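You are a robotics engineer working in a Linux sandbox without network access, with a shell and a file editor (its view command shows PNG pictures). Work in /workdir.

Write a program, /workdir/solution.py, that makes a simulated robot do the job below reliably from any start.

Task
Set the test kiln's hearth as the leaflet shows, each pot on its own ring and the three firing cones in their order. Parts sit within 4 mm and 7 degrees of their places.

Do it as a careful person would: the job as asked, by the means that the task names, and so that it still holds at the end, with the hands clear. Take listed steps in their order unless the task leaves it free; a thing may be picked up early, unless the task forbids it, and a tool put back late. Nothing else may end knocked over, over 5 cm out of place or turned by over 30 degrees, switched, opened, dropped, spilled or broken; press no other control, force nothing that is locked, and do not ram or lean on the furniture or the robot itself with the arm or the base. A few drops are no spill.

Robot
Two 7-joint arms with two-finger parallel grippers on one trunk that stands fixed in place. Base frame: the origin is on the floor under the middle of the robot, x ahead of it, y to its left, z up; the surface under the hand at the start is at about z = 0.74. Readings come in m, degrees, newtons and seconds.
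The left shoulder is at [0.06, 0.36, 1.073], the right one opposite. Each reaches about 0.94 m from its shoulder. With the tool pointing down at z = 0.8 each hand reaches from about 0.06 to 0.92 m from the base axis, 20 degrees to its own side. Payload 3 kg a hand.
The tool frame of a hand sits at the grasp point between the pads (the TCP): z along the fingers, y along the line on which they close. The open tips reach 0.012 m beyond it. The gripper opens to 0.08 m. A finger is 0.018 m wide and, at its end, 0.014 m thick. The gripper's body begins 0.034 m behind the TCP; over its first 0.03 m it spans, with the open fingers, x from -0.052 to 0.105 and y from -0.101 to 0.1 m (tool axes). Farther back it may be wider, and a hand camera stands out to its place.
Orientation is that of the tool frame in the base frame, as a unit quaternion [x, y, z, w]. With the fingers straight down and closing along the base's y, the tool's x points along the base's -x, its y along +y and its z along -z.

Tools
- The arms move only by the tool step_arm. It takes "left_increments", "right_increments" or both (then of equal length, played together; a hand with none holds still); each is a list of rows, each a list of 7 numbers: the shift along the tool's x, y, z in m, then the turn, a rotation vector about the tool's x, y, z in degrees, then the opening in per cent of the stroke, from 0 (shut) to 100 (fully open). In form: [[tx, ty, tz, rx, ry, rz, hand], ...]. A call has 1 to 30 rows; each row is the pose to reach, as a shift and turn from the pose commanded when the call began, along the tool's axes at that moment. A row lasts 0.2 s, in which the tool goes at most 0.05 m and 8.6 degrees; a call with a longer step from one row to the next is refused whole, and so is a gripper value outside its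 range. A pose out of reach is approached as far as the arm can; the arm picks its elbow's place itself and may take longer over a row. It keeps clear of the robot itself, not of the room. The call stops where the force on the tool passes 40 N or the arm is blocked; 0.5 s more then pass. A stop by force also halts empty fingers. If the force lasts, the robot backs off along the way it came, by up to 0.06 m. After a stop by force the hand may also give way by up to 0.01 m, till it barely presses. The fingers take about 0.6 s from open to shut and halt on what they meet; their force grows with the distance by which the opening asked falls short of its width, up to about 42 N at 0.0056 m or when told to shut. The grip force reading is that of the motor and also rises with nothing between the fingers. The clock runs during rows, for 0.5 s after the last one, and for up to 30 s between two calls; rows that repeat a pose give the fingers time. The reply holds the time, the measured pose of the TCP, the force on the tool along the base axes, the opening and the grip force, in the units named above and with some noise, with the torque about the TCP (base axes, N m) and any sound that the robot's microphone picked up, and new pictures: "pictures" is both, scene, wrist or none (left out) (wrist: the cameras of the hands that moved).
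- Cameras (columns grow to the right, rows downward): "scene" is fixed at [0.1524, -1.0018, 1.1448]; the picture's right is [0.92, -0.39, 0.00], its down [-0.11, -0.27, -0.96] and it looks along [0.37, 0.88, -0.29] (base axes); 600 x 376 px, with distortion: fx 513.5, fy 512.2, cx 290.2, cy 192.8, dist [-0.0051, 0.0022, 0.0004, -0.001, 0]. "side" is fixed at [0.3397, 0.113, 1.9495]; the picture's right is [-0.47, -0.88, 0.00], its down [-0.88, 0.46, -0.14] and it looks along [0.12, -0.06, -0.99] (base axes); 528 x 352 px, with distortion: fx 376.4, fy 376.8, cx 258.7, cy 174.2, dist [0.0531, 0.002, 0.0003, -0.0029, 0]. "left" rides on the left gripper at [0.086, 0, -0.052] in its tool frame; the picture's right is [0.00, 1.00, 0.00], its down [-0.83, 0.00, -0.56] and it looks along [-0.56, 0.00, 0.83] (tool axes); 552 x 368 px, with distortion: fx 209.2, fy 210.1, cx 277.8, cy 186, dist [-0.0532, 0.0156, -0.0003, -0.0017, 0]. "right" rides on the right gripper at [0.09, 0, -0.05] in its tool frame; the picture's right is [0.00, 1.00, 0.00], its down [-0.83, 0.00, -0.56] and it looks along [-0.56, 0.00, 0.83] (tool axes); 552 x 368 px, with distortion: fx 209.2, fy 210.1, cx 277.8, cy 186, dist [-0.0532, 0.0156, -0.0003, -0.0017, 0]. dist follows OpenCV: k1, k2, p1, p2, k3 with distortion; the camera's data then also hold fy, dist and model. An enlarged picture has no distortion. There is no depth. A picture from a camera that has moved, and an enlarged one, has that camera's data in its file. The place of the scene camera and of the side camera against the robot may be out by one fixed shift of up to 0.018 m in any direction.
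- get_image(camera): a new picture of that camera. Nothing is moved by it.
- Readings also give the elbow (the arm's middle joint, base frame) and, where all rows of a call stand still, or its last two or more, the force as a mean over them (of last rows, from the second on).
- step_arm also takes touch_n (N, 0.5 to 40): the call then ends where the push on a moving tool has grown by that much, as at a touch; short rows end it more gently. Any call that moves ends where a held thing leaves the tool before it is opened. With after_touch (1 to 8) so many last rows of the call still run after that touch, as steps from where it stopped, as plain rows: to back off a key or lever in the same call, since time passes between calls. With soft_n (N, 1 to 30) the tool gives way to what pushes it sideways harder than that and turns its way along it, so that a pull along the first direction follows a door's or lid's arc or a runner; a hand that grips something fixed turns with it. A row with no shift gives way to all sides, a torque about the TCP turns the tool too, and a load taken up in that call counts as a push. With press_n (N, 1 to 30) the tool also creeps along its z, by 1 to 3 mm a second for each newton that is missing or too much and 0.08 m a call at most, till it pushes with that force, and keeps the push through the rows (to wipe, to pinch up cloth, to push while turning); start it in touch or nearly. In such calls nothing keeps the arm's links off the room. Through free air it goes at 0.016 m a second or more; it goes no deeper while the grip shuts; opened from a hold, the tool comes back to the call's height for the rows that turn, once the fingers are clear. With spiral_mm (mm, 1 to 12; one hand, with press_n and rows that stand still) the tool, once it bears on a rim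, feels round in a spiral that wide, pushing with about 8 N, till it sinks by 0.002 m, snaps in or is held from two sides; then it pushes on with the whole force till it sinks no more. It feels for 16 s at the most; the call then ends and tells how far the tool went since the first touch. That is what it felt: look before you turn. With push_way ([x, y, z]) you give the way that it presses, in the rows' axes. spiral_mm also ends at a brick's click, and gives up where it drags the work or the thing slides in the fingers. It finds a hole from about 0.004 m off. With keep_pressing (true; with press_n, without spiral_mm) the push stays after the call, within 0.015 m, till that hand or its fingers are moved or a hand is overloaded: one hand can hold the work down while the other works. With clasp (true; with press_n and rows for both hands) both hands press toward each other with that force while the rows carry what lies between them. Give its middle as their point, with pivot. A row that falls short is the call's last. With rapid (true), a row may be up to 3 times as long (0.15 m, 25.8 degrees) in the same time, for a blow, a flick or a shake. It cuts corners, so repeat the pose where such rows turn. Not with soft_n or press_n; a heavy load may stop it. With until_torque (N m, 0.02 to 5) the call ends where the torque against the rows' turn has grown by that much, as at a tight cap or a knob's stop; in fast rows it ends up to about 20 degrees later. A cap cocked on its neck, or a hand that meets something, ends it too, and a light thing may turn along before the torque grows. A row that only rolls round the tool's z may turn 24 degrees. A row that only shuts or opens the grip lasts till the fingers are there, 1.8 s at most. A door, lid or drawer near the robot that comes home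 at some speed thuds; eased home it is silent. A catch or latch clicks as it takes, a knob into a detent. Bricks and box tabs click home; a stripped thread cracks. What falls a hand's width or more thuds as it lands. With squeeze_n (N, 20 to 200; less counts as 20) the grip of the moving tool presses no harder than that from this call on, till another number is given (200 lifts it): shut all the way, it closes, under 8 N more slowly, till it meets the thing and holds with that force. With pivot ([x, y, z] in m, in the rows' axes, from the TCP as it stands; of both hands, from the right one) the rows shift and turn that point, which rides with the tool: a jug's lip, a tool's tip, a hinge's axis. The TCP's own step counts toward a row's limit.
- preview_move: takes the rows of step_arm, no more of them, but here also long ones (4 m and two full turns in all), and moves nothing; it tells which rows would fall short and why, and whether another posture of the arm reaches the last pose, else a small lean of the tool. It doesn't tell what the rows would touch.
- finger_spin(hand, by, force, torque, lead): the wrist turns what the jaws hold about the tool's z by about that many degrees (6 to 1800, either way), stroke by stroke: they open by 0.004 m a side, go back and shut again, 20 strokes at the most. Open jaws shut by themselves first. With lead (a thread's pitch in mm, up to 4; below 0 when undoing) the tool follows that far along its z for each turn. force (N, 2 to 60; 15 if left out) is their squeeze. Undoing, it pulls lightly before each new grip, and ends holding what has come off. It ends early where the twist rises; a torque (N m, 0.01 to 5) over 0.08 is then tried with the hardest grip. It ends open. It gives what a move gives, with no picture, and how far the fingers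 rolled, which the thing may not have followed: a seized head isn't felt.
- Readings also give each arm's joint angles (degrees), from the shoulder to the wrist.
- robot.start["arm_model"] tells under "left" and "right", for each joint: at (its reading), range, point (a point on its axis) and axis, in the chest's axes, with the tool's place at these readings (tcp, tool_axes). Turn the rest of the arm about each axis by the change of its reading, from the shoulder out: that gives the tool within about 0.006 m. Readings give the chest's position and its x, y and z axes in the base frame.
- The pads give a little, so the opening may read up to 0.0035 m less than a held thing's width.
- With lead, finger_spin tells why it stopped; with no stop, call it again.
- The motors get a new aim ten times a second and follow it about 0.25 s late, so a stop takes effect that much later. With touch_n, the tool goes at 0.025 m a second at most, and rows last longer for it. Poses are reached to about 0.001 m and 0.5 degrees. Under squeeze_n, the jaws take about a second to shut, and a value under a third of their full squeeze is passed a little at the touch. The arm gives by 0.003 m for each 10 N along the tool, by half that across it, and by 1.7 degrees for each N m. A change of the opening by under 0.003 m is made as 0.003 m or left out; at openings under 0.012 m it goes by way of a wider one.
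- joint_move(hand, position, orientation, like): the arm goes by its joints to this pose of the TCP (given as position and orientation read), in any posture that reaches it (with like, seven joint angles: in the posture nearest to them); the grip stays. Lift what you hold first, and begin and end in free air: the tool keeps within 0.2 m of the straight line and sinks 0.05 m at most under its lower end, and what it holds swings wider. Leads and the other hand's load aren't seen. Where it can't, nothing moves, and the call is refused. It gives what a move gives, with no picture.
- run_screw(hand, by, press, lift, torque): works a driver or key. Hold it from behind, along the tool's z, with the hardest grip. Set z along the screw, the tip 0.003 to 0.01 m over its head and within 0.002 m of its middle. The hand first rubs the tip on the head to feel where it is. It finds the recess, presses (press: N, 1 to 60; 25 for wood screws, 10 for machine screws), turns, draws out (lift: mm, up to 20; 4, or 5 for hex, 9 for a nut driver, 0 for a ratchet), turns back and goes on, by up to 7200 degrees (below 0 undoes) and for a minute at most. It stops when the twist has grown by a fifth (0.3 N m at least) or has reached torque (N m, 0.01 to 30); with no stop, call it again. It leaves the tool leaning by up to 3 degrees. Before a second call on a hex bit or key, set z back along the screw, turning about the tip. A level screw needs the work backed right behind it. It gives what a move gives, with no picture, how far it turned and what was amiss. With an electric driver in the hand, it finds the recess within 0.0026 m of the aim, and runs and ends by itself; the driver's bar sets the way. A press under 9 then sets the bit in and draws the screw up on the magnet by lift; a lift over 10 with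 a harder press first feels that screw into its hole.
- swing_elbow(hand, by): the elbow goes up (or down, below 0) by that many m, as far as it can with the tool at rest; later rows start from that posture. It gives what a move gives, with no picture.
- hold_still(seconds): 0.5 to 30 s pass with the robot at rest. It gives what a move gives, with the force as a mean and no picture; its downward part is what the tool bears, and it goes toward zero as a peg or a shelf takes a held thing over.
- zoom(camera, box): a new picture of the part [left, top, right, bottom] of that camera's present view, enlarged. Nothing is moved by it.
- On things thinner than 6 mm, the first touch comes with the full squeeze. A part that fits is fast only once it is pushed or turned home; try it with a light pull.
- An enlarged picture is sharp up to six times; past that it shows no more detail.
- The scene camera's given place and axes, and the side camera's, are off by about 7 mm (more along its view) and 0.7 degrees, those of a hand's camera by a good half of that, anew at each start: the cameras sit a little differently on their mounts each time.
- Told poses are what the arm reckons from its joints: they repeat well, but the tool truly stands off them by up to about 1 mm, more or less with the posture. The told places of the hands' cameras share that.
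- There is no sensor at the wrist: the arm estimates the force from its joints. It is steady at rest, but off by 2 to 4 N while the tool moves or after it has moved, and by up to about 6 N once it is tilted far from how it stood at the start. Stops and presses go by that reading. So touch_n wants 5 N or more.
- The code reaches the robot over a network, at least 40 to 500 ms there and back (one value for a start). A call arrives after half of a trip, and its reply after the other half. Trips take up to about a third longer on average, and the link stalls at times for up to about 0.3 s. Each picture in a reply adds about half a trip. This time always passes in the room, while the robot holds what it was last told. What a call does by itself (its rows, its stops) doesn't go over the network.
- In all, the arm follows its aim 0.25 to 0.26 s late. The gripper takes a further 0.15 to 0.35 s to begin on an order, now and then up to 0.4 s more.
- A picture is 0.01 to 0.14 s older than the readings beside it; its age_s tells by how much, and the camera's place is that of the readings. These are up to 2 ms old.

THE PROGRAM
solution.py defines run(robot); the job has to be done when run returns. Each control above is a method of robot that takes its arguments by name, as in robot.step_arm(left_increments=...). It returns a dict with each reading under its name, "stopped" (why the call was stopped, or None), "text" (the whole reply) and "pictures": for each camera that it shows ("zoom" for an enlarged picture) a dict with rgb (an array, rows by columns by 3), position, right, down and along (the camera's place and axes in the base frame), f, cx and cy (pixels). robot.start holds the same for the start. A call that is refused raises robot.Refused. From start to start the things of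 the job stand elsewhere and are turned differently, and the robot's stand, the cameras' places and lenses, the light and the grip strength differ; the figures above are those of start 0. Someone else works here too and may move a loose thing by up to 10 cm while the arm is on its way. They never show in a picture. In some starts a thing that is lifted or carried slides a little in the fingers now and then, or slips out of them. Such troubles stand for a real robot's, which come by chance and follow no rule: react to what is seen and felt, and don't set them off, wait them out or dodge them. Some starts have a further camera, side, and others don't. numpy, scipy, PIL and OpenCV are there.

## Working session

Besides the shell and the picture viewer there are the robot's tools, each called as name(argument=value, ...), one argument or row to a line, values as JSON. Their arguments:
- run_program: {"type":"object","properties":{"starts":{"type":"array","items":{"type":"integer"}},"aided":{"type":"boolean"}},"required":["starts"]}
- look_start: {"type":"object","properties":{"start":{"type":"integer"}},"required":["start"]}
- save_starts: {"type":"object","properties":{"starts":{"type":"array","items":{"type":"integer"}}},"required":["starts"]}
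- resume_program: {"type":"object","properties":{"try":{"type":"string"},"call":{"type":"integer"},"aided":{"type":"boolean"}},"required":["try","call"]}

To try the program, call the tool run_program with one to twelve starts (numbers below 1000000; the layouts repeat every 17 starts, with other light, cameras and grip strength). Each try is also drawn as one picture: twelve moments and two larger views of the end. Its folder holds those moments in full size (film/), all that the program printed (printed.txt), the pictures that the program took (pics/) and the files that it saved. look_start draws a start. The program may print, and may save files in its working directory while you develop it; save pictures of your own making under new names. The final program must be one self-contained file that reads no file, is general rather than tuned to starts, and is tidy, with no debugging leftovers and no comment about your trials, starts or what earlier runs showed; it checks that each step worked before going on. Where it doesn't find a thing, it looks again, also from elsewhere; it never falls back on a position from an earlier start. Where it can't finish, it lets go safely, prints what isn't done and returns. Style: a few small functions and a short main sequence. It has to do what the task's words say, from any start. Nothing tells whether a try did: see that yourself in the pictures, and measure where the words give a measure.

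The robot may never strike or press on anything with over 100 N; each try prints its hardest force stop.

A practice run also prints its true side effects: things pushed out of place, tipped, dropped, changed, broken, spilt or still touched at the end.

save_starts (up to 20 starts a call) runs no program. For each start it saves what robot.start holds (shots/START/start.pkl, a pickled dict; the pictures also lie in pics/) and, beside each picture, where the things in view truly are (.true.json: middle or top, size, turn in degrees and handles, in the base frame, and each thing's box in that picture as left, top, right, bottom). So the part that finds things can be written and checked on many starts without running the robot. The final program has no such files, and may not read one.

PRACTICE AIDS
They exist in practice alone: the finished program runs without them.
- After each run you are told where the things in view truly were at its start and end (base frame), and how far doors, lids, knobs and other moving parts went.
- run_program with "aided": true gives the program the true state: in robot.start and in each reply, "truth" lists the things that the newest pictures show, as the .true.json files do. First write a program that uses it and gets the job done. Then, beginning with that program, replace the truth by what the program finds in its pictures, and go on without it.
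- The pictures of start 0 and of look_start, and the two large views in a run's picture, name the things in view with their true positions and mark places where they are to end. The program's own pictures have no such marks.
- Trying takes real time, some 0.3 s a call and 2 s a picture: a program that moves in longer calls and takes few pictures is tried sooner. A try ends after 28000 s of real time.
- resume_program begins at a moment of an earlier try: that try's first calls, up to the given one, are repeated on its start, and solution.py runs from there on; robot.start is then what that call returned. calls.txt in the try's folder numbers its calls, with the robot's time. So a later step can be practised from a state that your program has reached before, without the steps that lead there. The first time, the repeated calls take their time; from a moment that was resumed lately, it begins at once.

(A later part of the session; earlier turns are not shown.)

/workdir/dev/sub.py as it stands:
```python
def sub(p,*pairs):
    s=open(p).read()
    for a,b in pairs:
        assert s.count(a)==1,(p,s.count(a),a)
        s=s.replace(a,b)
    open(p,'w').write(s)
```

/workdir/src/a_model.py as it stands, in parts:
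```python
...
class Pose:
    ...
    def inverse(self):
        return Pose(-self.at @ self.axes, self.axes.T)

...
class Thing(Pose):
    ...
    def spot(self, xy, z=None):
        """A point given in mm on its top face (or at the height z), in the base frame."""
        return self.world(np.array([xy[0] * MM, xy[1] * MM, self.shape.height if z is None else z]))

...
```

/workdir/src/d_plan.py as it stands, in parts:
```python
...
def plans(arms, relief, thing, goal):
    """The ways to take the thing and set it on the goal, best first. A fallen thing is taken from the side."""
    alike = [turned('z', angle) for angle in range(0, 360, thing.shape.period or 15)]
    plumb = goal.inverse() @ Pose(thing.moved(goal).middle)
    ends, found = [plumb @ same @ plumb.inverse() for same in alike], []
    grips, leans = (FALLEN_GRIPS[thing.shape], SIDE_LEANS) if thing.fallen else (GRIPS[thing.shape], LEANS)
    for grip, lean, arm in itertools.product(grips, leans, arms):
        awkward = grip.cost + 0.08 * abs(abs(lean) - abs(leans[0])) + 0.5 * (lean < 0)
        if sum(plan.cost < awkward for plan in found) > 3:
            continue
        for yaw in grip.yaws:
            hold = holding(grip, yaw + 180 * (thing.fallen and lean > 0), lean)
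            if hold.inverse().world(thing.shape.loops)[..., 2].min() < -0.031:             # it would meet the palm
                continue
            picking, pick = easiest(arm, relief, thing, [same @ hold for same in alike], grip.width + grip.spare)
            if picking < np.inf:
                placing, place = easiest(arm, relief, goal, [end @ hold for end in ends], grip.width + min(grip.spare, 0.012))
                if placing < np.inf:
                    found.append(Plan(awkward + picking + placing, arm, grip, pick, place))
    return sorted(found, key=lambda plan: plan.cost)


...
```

```bash
cd /workdir && cat src/e_survey.py src/f_work.py
```

```text
# ---------------------------------------------------------------- getting to know the bench

WHOLE_BENCH = (0.27, 0.68)         # how far from the hearth things may stand


def within_reach(arm, pose):
    while arm.stretch(pose) > 0.68:
        pose = pose + 0.01 * (arm.shoulder - pose.at) * (1, 1, 0)
    return pose


def viewpoint(arm, target, distance, swing=0, lean=0):
    """A pose in reach from which the hand's camera faces the target."""
    pose = pointing(target, arm.bearing(target) + swing * arm.sign, lean)
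    return within_reach(arm, pose + -pose.axes @ (arm.camera['position'] + distance * arm.camera['along']))


def parking(arm):
    return pointing((0.45, 0.42 * arm.sign, 1.08))


def overview(arm, yaw=0):
    """Poses from which a hand's camera takes in its side of the bench."""
    return [within_reach(arm, pointing((x, y * arm.sign, 1.08), yaw * arm.sign, lean)) for x, y, lean in (
        (0.50, 0.42, -10), (0.68, 0.40, -15), (0.52, 0.10, -10), (0.66, 0.10, -15))]


def pictures_from(arm, poses, *zoom):
    """Pictures from the poses, after which the hand is parked."""
    views = []
    for pose in poses:
        arm.go(pose)
        views.append(arm.look(*zoom))
    arm.go(arm.pose + max(1.08 - arm.pose.at[2], 0) * UP, parking(arm))
    arm.straighten()
    return views


def first_look(arms, hearth):
    """Each hand in turn pictures its side of the bench and then the hearth from all round."""
    wide, close = [], []
    for arm in arms:
        pictures_from(arm, [])
    for arm in arms:
        wide += pictures_from(arm, overview(arm))
        guesses = search(hearth.moved(Pose(np.array([0.68, 0, BENCH]))), wide[-4:], (0.25, 0.25), cell=0.004)
        if not guesses:
            raise Trouble('the hearth was not found')
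        hearth.set(guesses[0][1])
        middle = hearth.spot((0, 0))
        close += pictures_from(arm, [viewpoint(arm, middle, *how) for how in (
            (0.28, 90, 0), (0.26, 40, -20), (0.33, 0, 15), (0.26, -60, -10), (0.28, -130, 0))], middle, 0.11)
    calibrate(arms, wide + close, hearth)
    return wide


def calibrate(arms, views, hearth):
    """Finds how each camera sits on its hand, and the hearth's place, from the rings in all views."""
    sightings = []
    for view in views:
        seen = hearth.moved(hearth)
        if fit(seen, [view], (20, 20, 14, 0, 0, 3)) > 0.4 and fit(seen, [view], (2, 2, 2, 1, 1, 1)) > 0.6:
            trace = Trace(seen, view, view.clear(), 0.001)
            offsets, strength = trace.peaks()
            sightings.append((trace, offsets, np.sqrt(strength)))
    if any(sum(trace.view.lens is arm.lens for trace, _, _ in sightings) < 4 for arm in arms):
        raise Trouble("the hearth's rings were not seen well enough to calibrate the cameras")

    def misfit(x):
        for k, arm in enumerate(arms):
            arm.lens.mount[:] = x[4 + 9 * k:13 + 9 * k]
        hearth.set(Pose(x[:3], spin(x[3] * UP)))
        priors = np.r_[(x[2] - BENCH) / 0.0001, x[4:] / np.tile(np.repeat([0.006, 0.007, 0.0007], 3), len(arms))]
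        return np.concatenate([weight * (trace.shifts(hearth) - offsets) / 0.0013 for trace, offsets, weight in sightings] + [priors])
    x = least_squares(misfit, np.r_[hearth.at, np.radians(hearth.yaw), np.zeros(9 * len(arms))], x_scale=0.001).x
    misfit(least_squares(misfit, x, x_scale=0.001, loss='soft_l1', f_scale=0.6).x)


def room_heights(views, things):
    """Tall wherever the bench's top is not seen (kiln, leaflet, wall), level in front of it; and its front edge."""
    grid = CORNER + CELL * np.dstack(np.indices(CELLS))
    free = plan_view(views, [view.clear() for view in views], 'bench', grid, BENCH)[0] > 0.6
    free = cv2.morphologyEx(free.astype(np.uint8), cv2.MORPH_OPEN, disc(0.005))
    front = np.argmax(free.sum(1) * CELL > 0.6)
    covered = Relief(0, things).widened[max(MARGINS)] > 0
    tall = cv2.morphologyEx(((free == 0) & ~covered).astype(np.uint8), cv2.MORPH_OPEN, disc(0.03))
    tall[:front + 14] = tall[front + 14]
    return np.where(tall, BENCH + 0.34, BENCH).astype(np.float32), grid[front, 0, 0]


def cone_in(rack, colour, views):
    """The cone of that colour, in the rack's hole where most of that colour stands."""
    def seen(hole):
        points = np.array([[rack.spot(hole, z) for z in (0.025, 0.035, 0.045)]])
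        return sum(sample(view.like(colour), view.project(points)).sum() for view in views)
    return Thing(rack.spot(max(RACK_HOLES, key=seen), CONE_FOOT), rack.axes, colour + ' cone', CONE, colour)


# ---------------------------------------------------------------- the bench and what is known of it

class Bench:
    """The two arms, the things as they were last seen, and the goal of each part in the leaflet's order."""

    def __init__(self, robot):
        self.arms = [Arm(robot, side) for side in SIDES]
        self.hearth = part('hearth', HEARTH, 'brick')
        self.things, self.goals = [self.hearth], {}
        self.room, self.front = BENCH, 0
        self.stops = []            # where an arm has met something

    def others(self, *left_out):
        return [thing for thing in self.things if thing not in left_out]

    def relief(self, *left_out):
        return Relief(self.room, self.others(*left_out))

    def named(self, name):
        return [thing for thing in self.things if thing.name == name]

    def to_do(self):
        return [thing for thing, goal in self.goals.items() if not seated(thing, goal, 1.25)]

    def arm_for(self, thing):
        return self.arms[int(thing.at[1] < self.hearth.at[1])]

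    def socket(self, pose):
        """The thing into whose hole this pose goes and that hole, or None."""
        return next(((thing, hole) for thing in self.things for hole in thing.shape.holes
                     if np.linalg.norm((thing.spot(hole) - pose.at)[:2]) < 0.007
                     and 0.002 < pose.at[2] - thing.at[2] < thing.shape.height), None)

    def park(self):
        for arm in sorted(self.arms, key=lambda arm: -arm.pose.axes[2, 2]):
            if np.linalg.norm(arm.pose.at - parking(arm).at) > 0.01:
                self.travel(arm, parking(arm))
                arm.straighten()

    def travel(self, arm, end, grip=None):
        """Up, across and down, no higher than hand and load need to clear everything."""
        relief, start = self.relief(arm.load), arm.pose
        carried = finger_points(max(arm.opening, grip or 0))
        if arm.load:
            carried = np.r_[carried, start.inverse().world(surface(arm.load))]
        level = max(pose.at[2] + relief.depth(np.r_[arm_points(arm, pose), pose.world(carried)], 0.010) + 0.015
                    for pose in [start] + arm.between(start, end, 0.012))
        above = [pose + max(min(level, 1.12) - pose.at[2], 0) * UP for pose in (start, end)]
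        if above[0].at[2] > start.at[2] + 0.002:
            arm.go(above[0], step=0.02)
        arm.go(above[1], end, grip=grip, step=0.03 if arm.load else 0.045)

    def survey(self):
        views = first_look(self.arms, self.hearth)
        wanted = [part('three-ring shelf', MIDDLE_SHELF, 'white'), part('top shelf', TOP_SHELF, 'white')]
        wanted += [part(colour + ' cup', CUP, colour) for colour in ('yellow', 'red', 'white')]
        wanted += [part(colour + ' bottle', BOTTLE, colour) for colour in ('green', 'blue', 'black')]
        wanted += [part('short prop', SHORT_PROP, 'brown') for _ in PINS] + [part('jar', JAR, 'brown')]
        wanted += [part('tall prop', TALL_PROP, 'tan') for _ in PINS] + [part('lid', LID, 'brown')]
        wanted += [part('rack', RACK, 'tan'), part('cone holder', HOLDER, 'brick')]
        yaws = [-50, 50]
        for thing in wanted:
            while not find(thing, [Pose(self.hearth.at + STAND.height * thing.shelf * UP)], views, WHOLE_BENCH, self.things):
                if not yaws:
                    raise Trouble(f'the {thing.name} was not found')
                yaw = yaws.pop()
                views += [view for arm in self.arms for view in pictures_from(arm, overview(arm, yaw))]
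            self.things.append(thing)
        self.things += [Thing(shelf.at - STAND.height * UP, shelf.axes, 'stand', STAND) for shelf in wanted[:2]]
        self.things += [cone_in(*self.named('rack'), colour, views) for colour in CONE_COLOURS]
        self.room, self.front = room_heights(views, self.things)

    def sight(self, arm, thing, play=None, frame=None):
        """Measures the thing in an enlarged picture. Returns whether it was there."""
        view = arm.look(thing.middle, 0.6 * max(thing.shape.height, 2 * thing.shape.radius) + 0.012)
        seen, known = thing.moved(thing), self.others(thing)
        if fit(seen, [view], play or leeway(thing), known, frame) < 0.62 or view.coloured(seen, 'bench', known) > 0.3:
            return False
        thing.set(seen)
        return True

    def centred(self, arm, pose):
        """The pose itself or, if it goes into a hole, the pose in that hole as it is seen now."""
        if not (pose.upright and self.socket(pose)):
            return pose
        thing, hole = self.socket(pose)
        if not self.sight(arm, thing):
            raise Lost(thing, 'is not where it was')
        return Pose(np.r_[thing.spot(hole)[:2], pose.at[2]], pose.axes)

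    def review(self, arm):
        """Sees that the loose things in view still stand where they stood."""
        view = arm.look()
        for thing in self.others(self.hearth):
            if thing.at[2] < BENCH + 0.002 and thing.colour and view.coloured(thing, 'bench', self.others(thing)) > 0.5:
                raise Lost(thing, 'has been moved')

    def resting(self, thing):
        """The poses in which a thing may have come to rest about its last place: on any top or in a hole, at any tilt."""
        if thing.shape not in GRIPS:
            return [Pose(np.r_[thing.at[:2], BENCH + STAND.height * thing.shelf])]
        near = [other for other in self.others(thing) if other.shape.flat and gaps(thing.at * (1, 1, 0), other) < 0.06]
        levels = [BENCH] + [other.spot((0, 0))[2] for other in near]
        levels += [other.at[2] + CONE_FOOT for other in near if other.shape.holes and thing.shape is CONE]
        levels += [self.goals[thing].at[2]] * bool(gaps(thing.at * (1, 1, 0), self.hearth) < 0.06)
        ways = [thing.shape.tilted(tilt) for tilt in range(0, 181, 18)] + [BOTTLE.tilted(90, 45)] * (thing.shape is BOTTLE)
        return [way + np.r_[thing.at[:2], level] for level in set(np.round(levels, 3)) for way in ways]

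    def look_for(self, thing):
        """Finds a thing anew: from several sides of where it was last, then all over the bench."""
        self.park()
        arm, poses, views = self.arm_for(thing), self.resting(thing), []
        riders = {rider: thing.inverse() @ rider for rider in self.things if thing in (self.socket(rider) or ())}
        target = np.r_[thing.at[:2], max(pose.at[2] for pose in poses if pose.upright)]
        rounds = [([(arm, viewpoint(arm, target, 0.24, swing, -10)) for swing in (0, 70, -75, -130)], (0.13, 0.13)),
                  ([(arm, pose) for arm in self.arms for pose in overview(arm) + [parking(arm)]], (0.4, 0.9))]
        for stations, span in rounds:
            relief = self.relief()
            for arm, pose in stations:
                self.travel(arm, pose + max(relief.depth(arm_points(arm, pose), 0.016) + 0.06, 0) * UP, grip=WIDE_OPEN)
                views.append(arm.look())
            if find(thing, poses, views, span, self.others(thing, *riders)):
                for rider, seat in riders.items():
                    rider.set(thing @ seat)
                return
        raise Trouble(f'the {thing.name} was not found again')

    def inspect(self, parts):
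        """Measures the parts of one level once more, from a second side where one is hidden."""
        target = self.hearth.spot((0, 0), min(thing.middle[2] for thing in parts) - BENCH)
        for arm in self.arms[::-1]:
            if parts:
                self.park()
                self.travel(arm, viewpoint(arm, target, 0.24, 0, -10), grip=WIDE_OPEN)
                parts = [thing for thing in parts if not self.sight(arm, thing)]
        for thing in parts:
            self.look_for(thing)
```

```bash
cd /workdir && cat src/g_parts.py src/z_main.py; cat dev/t11.py dev/fake.py
```

```text
# ---------------------------------------------------------------- handling the small parts

class NoWay(Trouble):
    """No grasp has room."""

    def __init__(self, thing):
        super().__init__(f'no way was found to take the {thing.name} to its place')


def seated(thing, goal, slack=1.0):
    twist = wrap(thing.yaw - goal.yaw, thing.shape.period) if thing.shape.period else 0
    return thing.upright and np.linalg.norm(thing.at - goal.at) < 0.0028 * slack and abs(twist) < 4.5 * slack


def over(thing, tool, gap):
    """The tool raised, with the fingers sliding past the thing, till their tips are that far clear of it."""
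    way = unit(UP - tool.axes[2, 1] * tool.axes[:, 1])
    return tool + ((thing.points @ way).max() - (tool.world(finger_points(0.02)) @ way).min() + gap) * way


def choose(bench, thing, goal):
    """The best plan that the arm can carry out and that keeps away from where it has met something."""
    for plan in plans(bench.arms, bench.relief(thing), thing, goal)[:8]:
        ends = thing @ plan.pick, goal @ plan.place
        met = any(stop.arm is plan.arm and np.linalg.norm((stop.pose.at - end.at)[:2]) < 0.05
                  and np.trace(stop.pose.axes.T @ end.axes) > 2.9 for stop in bench.stops for end in ends)
        if not met and plan.arm.can_reach(ends[0] + 0.1 * UP, ends[0], ends[1] + 0.04 * UP, ends[1]):
            return plan
    raise NoWay(thing)


def take(bench, plan, thing):
    arm, grip = plan.arm, plan.grip
    above = over(thing, thing @ plan.pick, 0.02)
    bench.travel(arm, above + max(BENCH + 0.16 - above.at[2], 0) * UP, grip=grip.width + grip.spare)
    bench.review(arm)
    arm.go(above, step=0.025)
    thing.set(bench.centred(arm, thing))
    if not bench.sight(arm, thing, (1.5, 1.5, 0, 0, 0, 3) if thing.upright and bench.socket(thing) else None):
        raise Lost(thing, 'is not where it was')
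    tool = thing @ plan.pick
    across, clear = tool.axes[:, 1], over(thing, tool, 0.004)
    for shift in (0, 0.0015, -0.0015):
        arm.go(clear + shift * across, step=0.008)
        arm.go(tool + shift * across, step=0.005, touch_n=7)
        if arm.pose.at[2] < tool.at[2] + 0.003:
            break
    else:
        raise Lost(thing, 'was in the way of the fingers')
    arm.set_grip(0, squeeze_n=20 if thing.shape is CONE else 200)
    if abs(arm.opening - grip.width) > 0.004:
        arm.set_grip(grip.width + grip.spare)
        raise Lost(thing, 'was missed by the fingers')
    thing.set(thing + (arm.pose.at - tool.at) @ across * across)
    arm.load = thing


def feel_held(bench, plan):
    """Measures how the load sits in the fingers; from the side the camera can't tell."""
    thing = plan.arm.load
    if plan.pick.axes[2, 2] < -0.6:
        bench.sight(plan.arm, thing, (6, 2, 8, 2, 8, 5 * bool(thing.shape.period)), plan.arm.pose)


def put(bench, plan, goal):
    """Sets the load down on the goal and lets go. Returns whether it sits there."""
    arm, grip, thing = plan.arm, plan.grip, plan.arm.load
    turning, on_bench = plan.place @ plan.pick.inverse(), thing.moved(goal).points[:, 2].min() < BENCH + 0.003
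    engages = 0.005 if on_bench else ENGAGES.get(thing.shape, 0)
    press = 0.006 if on_bench else 0.003 if thing.shape is CONE else -0.0005       # a shelf would tip under a push

    def tool(height):
        return goal @ turning @ thing.inverse() @ arm.pose + height * UP
    bench.travel(arm, tool(engages + 0.014))
    goal = bench.centred(arm, goal)
    feel_held(bench, plan)
    for shift in [(0, 0), (0, 0), *0.0018 * compass(4), *0.003 * compass(6)]:
        arm.settle(tool(engages + 0.003) + np.r_[shift, 0] * bool(engages), 0.0005 if thing.shape is CONE else 0.001)
        arm.go(arm.pose + (goal.at[2] - thing.at[2] - press) * UP, step=0.0012, touch_n=6)
        if thing.at[2] < goal.at[2] + 0.004 or on_bench:
            break
        arm.go(arm.pose + 0.014 * UP, step=0.005)
        feel_held(bench, plan)
    else:
        raise Trouble(f'the {thing.name} would not go into its place')
    arm.set_grip(grip.width + min(grip.spare, 0.012))
    thing.set(goal @ turning)
    arm.go(over(thing, arm.pose, 0.02), step=0.008)
    if plan.pick.axes[2, 2] > -0.6 or not (thing.upright and bench.sight(arm, thing)):
        bench.look_for(thing)
    return seated(thing, goal)


def transfer(bench, thing, goal):
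    """Takes the thing to the goal, or back to where it stood if that fails. Returns whether it sits on the goal."""
    plan = choose(bench, thing, goal)
    take(bench, plan, thing)
    origin = Pose(thing.at, thing.axes)
    try:
        return put(bench, plan, goal)
    finally:
        if plan.arm.load:
            put(bench, replace(plan, place=plan.pick), origin)


# ---------------------------------------------------------------- handling the shelves

def lay_shelf(bench, shelf, goal):
    """Levers the shelf off its stand and lays it on the props, or back on its stand if that fails."""
    arm = bench.arm_for(shelf)
    bench.travel(arm, viewpoint(arm, shelf.middle, 0.27, 0, -10), grip=WIDE_OPEN)
    bench.review(arm)
    if not bench.sight(arm, shelf, (6, 6, 0, 0, 0, 4)):
        raise Lost(shelf, 'is not where it was')
    ways = shelf_plans(arm, bench.room, bench.others(shelf), shelf, goal)
    if not ways:
        raise NoWay(shelf)
    plan = ways[min(sum(stop.arm is arm for stop in bench.stops), len(ways) - 1)]
    path, origin = levering(shelf, plan), Pose(shelf.at, shelf.axes)
    take_shelf(bench, plan, shelf, path)
    try:
        return put_shelf(bench, plan, goal)
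    finally:
        if arm.load:
            bench.travel(arm, path[-1][0])
            ease_off(arm, path[::-1])
            shelf.set(origin)


def take_shelf(bench, plan, shelf, path):
    arm = plan.arm
    bench.travel(arm, path[0][0] + 0.06 * UP, grip=path[0][1])
    arm.go(path[0][0], step=0.02)
    for pose, opening in path[1:]:
        arm.go(pose, grip=opening, step=0.005)
    arm.go(arm.pose + -0.004 * UP, grip=0, squeeze_n=200)
    arm.set_grip(0)
    if abs(arm.opening - shelf.shape.height) > 0.003:
        ease_off(arm, path[::-1])
        raise Lost(shelf, 'was missed by the fingers')
    outward = arm.sign * shelf.axes[:, 1]
    shelf.set(arm.pose @ plan.hold.inverse())
    arm.load = shelf
    arm.go(arm.pose + (0.035 * UP + 0.012 * outward), step=0.008)


def ease_off(arm, path):
    """Opens the fingers little by little and draws them off a shelf."""
    for opening in np.arange(0.013, path[0][1], 0.006):
        arm.set_grip(opening)
    for pose, opening in path:
        arm.go(pose, grip=opening, step=0.008)


def put_shelf(bench, plan, goal):
    """Lowers the held shelf over the pins while the other hand's camera watches it."""
    arm, shelf = plan.arm, plan.arm.load
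    watcher = next(other for other in bench.arms if other is not arm)

    def tool(height):
        return landing(goal, arm.sign) @ shelf.inverse() @ arm.pose + height * UP
    bench.travel(arm, tool(0.04))
    bench.travel(watcher, viewpoint(watcher, shelf.middle, 0.27, 0, -10), grip=WIDE_OPEN)
    for shift in [(0, 0), (0, 0), *0.002 * compass(4)]:
        for play in ((12, 12, 8, 3, 3, 6), (4, 4, 3, 1, 1, 2)):
            if not bench.sight(watcher, shelf, play):
                raise Trouble(f'the {shelf.name} was not seen in the hand')
            arm.go(tool(0.025) + np.r_[shift, 0], step=0.005)
        arm.go(tool(0.001) + np.r_[shift, 0], step=0.0015, touch_n=7)
        if shelf.at[2] < goal.at[2] + 0.01:
            break
        arm.go(tool(0.028), step=0.005)
    else:
        raise Trouble(f'the {shelf.name} would not go over the pins')
    ease_off(arm, leaving(goal, replace(plan, hold=shelf.inverse() @ arm.pose)))
    shelf.set(goal)
    if not (bench.sight(watcher, shelf, (5, 5, 5, 2, 2, 3)) and seated(shelf, goal)):
        raise Trouble(f'the {shelf.name} does not lie on its props')
    return True


# ---------------------------------------------------------------- the job

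def bring(bench, thing, goal):
    """Brings the thing to the goal, seeing to whatever is moved, dropped or in the way meanwhile."""
    for _ in range(8):
        try:
            bench.park()
            if thing.fallen:
                stand_up(bench, thing)
            elif (lay_shelf if thing.shelf else transfer)(bench, thing, goal):
                return
        except Lost as loss:
            print(loss)
            bench.look_for(loss.thing)
        except Blocked as stop:
            print(stop)
            bench.stops.append(stop)
        except NoWay:
            if not clear_around(bench, thing):
                raise
    raise Trouble(f'the {thing.name} would not sit in its place')


def stand_up(bench, thing):
    """Turns a fallen thing back onto its foot or, failing that, lays it where that can be done."""
    for pose in free_spots(bench, thing, bench.others(thing))[:6]:
        with suppress(NoWay):
            return transfer(bench, thing, pose)
    raise NoWay(thing)


def open_bench(bench, thing, reliefs, lanes):
    """Places on the bench with room for the thing, out of the lanes; the nearest first."""
    reach = max(thing.shape.radius, thing.fallen * thing.shape.height / 2) + 0.012
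    around = np.c_[np.r_[compass(8) / 2, compass(24)] * reach, np.full(32, 0.001)]
    places = itertools.product(np.arange(bench.front + reach + 0.008, 1, 0.02), np.arange(-0.6, 0.61, 0.02))
    spots = [Pose(np.array([x, bench.hearth.at[1] + y, BENCH]), turn('z', 37 * k)) for k, (x, y) in enumerate(places)]
    return [spot for spot in sorted(spots, key=lambda spot: np.linalg.norm(spot.at - thing.at))
            if max(relief.depth(spot.world(around), 0.016) for relief in reliefs) < 0 and gaps(lanes, thing.moved(spot)).min() > 0.025]


def free_spots(bench, thing, later, lanes=np.zeros((1, 3)), worst=np.inf):
    """Poses on the bench, best first, from which the thing can go on when the bench is as in later."""
    now, then, shape = bench.relief(thing), Relief(bench.room, later), thing.shape
    tilts = (0, RIGHTS[shape] / 2, RIGHTS[shape], 135 if shape is LID else 88) if thing.fallen else (0,)
    spots = open_bench(bench, thing, (now, then), lanes) if plans(bench.arms, now, thing, thing) else []
    found = []
    for k, spot in enumerate(spots[:600:5]):
        for rank, tilt in enumerate(tilts):
            pose = spot @ shape.tilted(tilt)
            there = plans(bench.arms, now, thing, pose)
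            step = (thing.moved(pose), spot @ shape.tilted(tilts[1])) if rank == 3 else (thing.moved(spot), bench.goals[thing])
            onward = there and plans(bench.arms, then, *step)
            if onward and onward[0].cost < worst:
                found.append((there[0].cost + onward[0].cost + 2 * rank + 10 * np.linalg.norm(spot.at - thing.at), pose))
        if any(cost < 5 + 0.6 * k for cost, _ in found):
            break
    if not found:
        raise NoWay(thing)
    return [pose for _, pose in sorted(found, key=lambda way: way[0])]


def clear_around(bench, thing):
    """Moves the nearest loose part away from the thing. Returns whether there was one."""
    reach = thing.shape.radius + 0.09
    near = [other for other in bench.to_do() if other is not thing and not other.shelf and not bench.socket(other)
            and np.linalg.norm((other.middle - thing.middle)[:2]) < reach + 0.02]
    for other in sorted(near, key=lambda other: np.linalg.norm(other.middle - thing.middle)):
        zone = np.c_[thing.middle[:2] + np.concatenate([share * reach * compass(24) for share in (0.3, 0.65, 1)]), np.zeros(72)]
        with suppress(NoWay):
            bring(bench, other, free_spots(bench, other, bench.others(other), zone)[0])
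            return True
    return False


def make_room(bench):
    """Looks ahead through the steps and sets aside what a shelf would hit or the stack would shut in."""
    parts, futures, lanes = bench.to_do(), [], []
    loose = [thing for thing in parts if thing.upright and not thing.shelf and not bench.socket(thing)]
    for k, thing in enumerate(parts):
        futures.append(bench.others(*parts[:k + 1]) + [earlier.moved(bench.goals[earlier]) for earlier in parts[:k]])
        if thing.shelf:
            fixed = [other for other in futures[k] if other not in loose]
            lanes += [(k, plan.lane) for plan in shelf_plans(bench.arm_for(thing), bench.room, fixed, thing, bench.goals[thing])[:1]]
    for k, thing in enumerate(parts):
        if thing in loose:
            ahead = np.concatenate([lane for when, lane in lanes if when < k] + [np.zeros((1, 3))])
            ways = plans(bench.arms, Relief(bench.room, futures[k]), thing, bench.goals[thing])
            cost = ways[0].cost if ways and gaps(ahead, thing).min() > 0.012 else np.inf
            if cost > 9:
                with suppress(NoWay):
                    bring(bench, thing, free_spots(bench, thing, futures[k], ahead, cost - 2)[0])


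def leaflet(bench):
    """The parts in the leaflet's order, each with its place."""
    first = HEARTH.height
    second = first + 0.088 + MIDDLE_SHELF.height
    third = second + 0.060 + TOP_SHELF.height
    steps = [('tall prop', first, PINS), ('black bottle', first, [BACK_RING]), ('green bottle', first, [LEFT_RING]),
             ('blue bottle', first, [RIGHT_RING]), ('three-ring shelf', second - MIDDLE_SHELF.height, [(0, 0)]),
             ('short prop', second, PINS), ('red cup', second, [BACK_RING]), ('white cup', second, [LEFT_RING]),
             ('yellow cup', second, [RIGHT_RING]), ('top shelf', third - TOP_SHELF.height, [(0, 0)]),
             ('cone holder', third, [HOLDER_FRAME]), ('jar', third, [JAR_RING]), ('lid', third + JAR.height - ENGAGES[LID], [JAR_RING])]
    steps += [(colour + ' cone', third + CONE_FOOT, [np.add(HOLDER_FRAME, hole)]) for colour, hole in zip(CONE_COLOURS, CONE_HOLES)]
    return {thing: Pose(bench.hearth.spot(place, level), bench.hearth.axes) for name, level, places in steps
            for thing, place in zip(sorted(bench.named(name), key=lambda thing: thing.at[1]), places)}


def set_level(bench, parts):
    """Sets the parts that stand on one level, looks them over and sets again what is off."""
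    make_room(bench)
    for _ in range(3):
        for thing in parts:
            if thing in bench.to_do():
                bring(bench, thing, bench.goals[thing])
        bench.inspect([thing for thing in parts if not thing.shelf])
        if not set(parts) & set(bench.to_do()):
            return
    raise Trouble('a level would not stay as it was set')


def run(robot):
    bench = Bench(robot)
    try:
        bench.survey()
        bench.goals = leaflet(bench)
        parts = list(bench.goals)
        middle, top = (k for k, thing in enumerate(parts) if thing.shelf)
        for level in (parts[:middle], parts[middle:top], parts[top:]):
            set_level(bench, level)
    except (Trouble, robot.Refused) as trouble:
        print(f'Stopped because {trouble}. Not set:', ', '.join(thing.name for thing in bench.to_do()) or 'all parts')
    with suppress(Trouble, robot.Refused):
        bench.park()
from fake import *
seed=int(sys.argv[1]); rng=np.random.default_rng(seed); L={k:small(d) for k,d in layouts().items()}
for n in range(int(sys.argv[2])):
    k=rng.choice(list(L)); b=bench_at(L[k],0); parts=list(b.goals)
    i=rng.choice([0,1,2,0,1,2,7,8,9,7,8,9,3,10,11,12,15]); t=parts[i]
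    for e in parts[:i]: e.set(b.goals[e])
    if not plans(b.arms,b.relief(t),t,b.goals[t]): continue
    at=t.at.copy()
    for _ in range(50):
        a=rng.uniform(0,360); R=turn('z',a); d=-R[:,0]*rng.uniform(0.02,0.06)+R[:,1]*rng.normal(0,0.015)
        t.set(Pose(at+d,R)@t.shape.tilted({CUP:76,JAR:83}.get(t.shape,90)))
        if not collides(b,t): break
    else: continue
    LINE.clear(); t0=time.time(); m=t.middle.copy(); P=Pose(t.at,t.axes)
    try: bring(b,t,b.goals[t]); res='ok'
    except Trouble as e: res='FAIL'; pickle.dump((k,i,P.at,P.axes),open('/tmp/fail_%d_%d.pkl'%(seed,n),'wb'))
    print(seed,n,'L%d'%k,t.name,np.round(m[:2],2),res,LINE,round(time.time()-t0),flush=True)
# offline planning: the robot is replaced by book-keeping
from load import *
import load, time
LINE=[]
def tilt_of(p): return np.degrees(np.arccos(np.clip(p.axes[2,2],-1,1)))
def fake_transfer(b,t,g):
    P=plans(b.arms,b.relief(t),t,g)
    if not P: raise NoWay(t)
    p=P[0]; end=g@p.place@p.pick.inverse(); aside=g is not b.goals[t]
    if aside or p.cost>9: LINE.append('%s%s c%.0f'%(t.name,' ->%.0f (%.2f %.2f)'%(tilt_of(g),*g.at[:2]) if aside else '',p.cost))
    t.set(end)
    if 1<tilt_of(g)<70: t.set(Pose(np.r_[t.middle[:2],BENCH]))
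    elif tilt_of(g)>70: t.set(Pose(t.middle*(1,1,0)+BENCH*UP,turn('z',np.degrees(np.arctan2(-t.axes[1,2],-t.axes[0,2]))))@t.shape.tilted(tilt_of(g)))
    return True
def fake_shelf(b,t,g):
    P=shelf_plans(b.arm_for(t),b.room,b.others(t),t,g)
    if not P: raise NoWay(t)
    t.set(g); return True
load.transfer=fake_transfer; load.lay_shelf=fake_shelf
Bench.park=lambda s:None; Bench.inspect=lambda s,p:None
def layouts():
    out={}
    for d in sorted(glob.glob('/workdir/runs/02[123]_start*')): out[int(d.split('start')[1])%17]=d
    return out
def small(d):
    D=pickle.load(open(d+'/log.pkl','rb')); return dict(states={0:D['states'][min(D['states'])]},room=D['room'])
def collides(b,t,margin=0.003):
    P=surface(t); P=P[P[:,2]<BENCH+0.034]; H=Relief(b.room,[o for o in b.others(t) if not o.shelf]).widened[margin]
    i,j=np.clip(np.rint((P[:,:2]-CORNER)/CELL),0,np.array(CELLS)-1).astype(int).T
    return (H[i,j]>BENCH+0.001).any() or P[:,0].min()<b.front or (tilt_of(t)<5 and b.relief(t).depth(surface(t)+0.001*UP,margin)>0)
```

```bash
cd /workdir/dev && cat sub.py && python3 - <<'E'
from sub import sub
sub('/workdir/src/d_plan.py',
("""    ends, found = [plumb @ same @ plumb.inverse() for same in alike], []
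""","""    ends, found = alike if goal.fallen else [plumb @ same @ plumb.inverse() for same in alike], []
"""))
sub('/workdir/src/g_parts.py',
("""found.append((there[0].cost + onward[0].cost + 2 * rank + 10 * np.linalg.norm(spot.at - thing.at), pose))""",
 """found.append((there[0].cost + onward[0].cost + (0, 2, 4, 16)[rank] + 10 * np.linalg.norm(spot.at - thing.at), pose))"""))
E
export OMP_NUM_THREADS=1; (timeout 550 python3 t11.py 1 32 > /tmp/t11_1.txt 2>&1 &); timeout 550 python3 t11.py 2 32 > /tmp/t11_2.txt 2>&1; sleep 5; cat /tmp/t11_1.txt /tmp/t11_2.txt | cut -c1-200
```

```text
def sub(p,*pairs):
    s=open(p).read()
    for a,b in pairs:
        assert s.count(a)==1,(p,s.count(a),a)
        s=s.replace(a,b)
    open(p,'w').write(s)
1 0 L3 short prop [0.6  0.52] ok ['short prop ->0 (0.64 0.50) c4'] 1
1 1 L9 tall prop [0.51 0.18] ok ['tall prop ->4 (0.46 0.20) c5'] 12
1 2 L6 short prop [ 0.55 -0.05] FAIL [] 0
1 3 L0 tall prop [0.77 0.11] ok ['short prop ->0 (0.79 -0.16) c6', 'tall prop ->88 (0.77 0.54) c5', 'tall prop ->0 (0.76 0.54) c2'] 39
1 4 L8 yellow cup [ 0.52 -0.48] ok ['yellow cup ->0 (0.54 -0.48) c2'] 1
1 5 L1 tall prop [0.57 0.29] ok ['tall prop ->88 (0.62 0.59) c14', 'tall prop ->0 (0.62 0.59) c2'] 37
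1 6 L10 tall prop [0.43 0.37] ok ['tall prop ->88 (0.44 0.55) c8', 'tall prop ->0 (0.44 0.55) c2'] 39
1 7 L15 short prop [0.48 0.31] ok ['short prop ->0 (0.48 0.28) c4'] 2
1 8 L1 tall prop [0.43 0.13] ok ['cone holder ->0 (0.47 0.55) c8', 'tall prop ->8 (0.41 0.66) c9'] 21
1 9 L11 tall prop [0.58 0.06] ok ['tall prop ->0 (0.51 -0.07) c0', 'tall prop ->4 (0.55 0.47) c14'] 26
1 10 L12 short prop [0.53 0.46] ok ['short prop ->0 (0.55 0.44) c4'] 2
1 11 L11 tall prop [0.61 0.06] ok ['tall prop ->0 (0.51 -0.05) c0', 'short prop ->0 (0.51 0.17) c0', 'tall prop ->0 (0.55 0.05) c11'] 16
1 12 L2 yellow cup [ 0.55 -0.27] FAIL [] 0
1 13 L11 tall prop [ 0.56 -0.03] ok ['tall prop ->0 (0.55 -0.55) c8'] 21
1 14 L12 black bottle [ 0.83 -0.42] FAIL [] 0
1 15 L0 short prop [0.4  0.25] ok ['short prop ->88 (0.41 0.36) c7', 'short prop ->0 (0.41 0.38) c3'] 34
1 16 L11 tall prop [ 0.57 -0.  ] ok ['tall prop ->0 (0.51 0.21) c0', 'tall prop ->0 (0.55 -0.53) c4'] 23
1 17 L0 tall prop [0.74 0.12] ok ['tall prop ->8 (0.69 0.42) c9'] 14
1 18 L2 white cup [ 0.56 -0.38] FAIL ['yellow cup ->0 (0.44 -0.25) c0', 'jar ->0 (0.56 -0.55) c0'] 1
1 19 L2 tall prop [0.45 0.29] ok ['tall prop ->0 (0.45 0.41) c4'] 2
1 20 L4 jar [ 0.73 -0.47] ok ['jar ->15 (0.72 -0.48) c5'] 9
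1 21 L7 short prop [0.63 0.32] ok ['short prop ->0 (0.66 0.31) c4'] 2
1 22 L5 tall prop [0.57 0.11] ok ['tall prop ->0 (0.52 0.25) c0', 'tall prop ->88 (0.52 0.50) c12', 'tall prop ->0 (0.51 0.49) c3'] 35
1 23 L11 short prop [0.56 0.3 ] ok ['short prop ->0 (0.58 0.25) c4'] 2
1 24 L8 short prop [0.57 0.2 ] ok ['short prop ->0 (0.60 0.24) c4'] 3
1 25 L7 tall prop [0.57 0.46] ok ['tall prop ->0 (0.59 0.41) c2'] 1
1 26 L7 tall prop [0.55 0.11] ok ['tall prop ->88 (0.59 0.48) c9', 'tall prop ->0 (0.57 0.55) c2'] 39
2 0 L10 tall prop [0.48 0.31] ok ['tall prop ->0 (0.42 0.33) c7'] 9
2 1 L1 short prop [0.42 0.22] ok ['short prop ->0 (0.41 0.19) c6'] 6
2 2 L5 tall prop [0.57 0.16] ok ['tall prop ->88 (0.67 0.50) c9', 'tall prop ->0 (0.67 0.49) c1'] 33
2 3 L1 short prop [0.54 0.22] ok ['short prop ->88 (0.52 0.39) c13', 'short prop ->0 (0.51 0.43) c6'] 42
2 4 L5 short prop [0.49 0.05] ok ['short prop ->88 (0.66 0.22) c7', 'short prop ->0 (0.62 0.23) c3'] 43
2 5 L3 white cup [ 0.56 -0.28] ok ['white cup ->13 (0.52 -0.24) c2'] 6
2 6 L15 white cup [ 0.49 -0.48] ok ['white cup ->13 (0.47 -0.48) c3'] 5
2 7 L8 short prop [0.59 0.22] ok ['short prop ->0 (0.58 0.22) c7'] 11
2 8 L3 short prop [0.68 0.5 ] ok ['short prop ->12 (0.63 0.50) c7'] 19
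2 9 L2 short prop [0.46 0.02] ok ['cone holder ->0 (0.44 0.19) c1', 'short prop ->0 (0.46 0.03) c6'] 9
2 10 L8 short prop [ 0.6  -0.05] FAIL [] 0
2 11 L8 short prop [0.51 0.14] ok ['short prop ->0 (0.54 0.18) c4'] 5
2 12 L6 short prop [0.61 0.19] ok ['short prop ->88 (0.63 0.36) c5', 'short prop ->0 (0.64 0.36) c3'] 41
2 13 L12 short prop [0.48 0.23] ok ['short prop ->0 (0.49 0.24) c4'] 4
2 14 L15 tall prop [0.79 0.05] FAIL [] 0
2 15 L15 tall prop [0.8  0.09] FAIL ['tall prop ->0 (0.80 0.24) c3'] 1
2 16 L3 tall prop [0.52 0.35] ok ['tall prop ->0 (0.67 0.30) c5'] 9
2 17 L13 short prop [0.54 0.2 ] ok ['short prop ->0 (0.49 0.16) c4'] 5
2 18 L13 tall prop [0.6  0.07] ok ['tall prop ->0 (0.56 0.10) c13'] 18
2 19 L12 tall prop [0.53 0.22] ok ['tall prop ->0 (0.62 0.22) c7'] 9
2 20 L15 short prop [0.44 0.32] ok ['short prop ->0 (0.46 0.30) c4'] 2
2 21 L9 tall prop [0.76 0.04] FAIL [] 0
2 22 L3 short prop [0.55 0.49] ok ['short prop ->88 (0.60 0.43) c10', 'short prop ->0 (0.60 0.44) c3'] 32
2 23 L5 red cup [ 0.6  -0.24] FAIL ['yellow cup ->0 (0.48 -0.37) c0'] 1
2 24 L1 yellow cup [ 0.51 -0.1 ] FAIL [] 0
2 25 L3 short prop [0.58 0.36] ok ['short prop ->12 (0.58 0.36) c7'] 20
2 26 L12 yellow cup [ 0.59 -0.24] FAIL [] 0
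2 27 L4 short prop [0.41 0.35] ok ['short prop ->0 (0.44 0.32) c4'] 2
2 28 L4 jar [ 0.72 -0.56] ok ['jar ->30 (0.72 -0.53) c3'] 10
2 29 L1 short prop [0.42 0.26] ok ['short prop ->0 (0.45 0.27) c4'] 2
2 30 L5 short prop [0.5  0.13] ok ['short prop ->0 (0.46 0.07) c6'] 11
2 31 L11 tall prop [0.66 0.38] ok ['tall prop ->88 (0.67 0.54) c3', 'tall prop ->0 (0.67 0.55) c2'] 28
```

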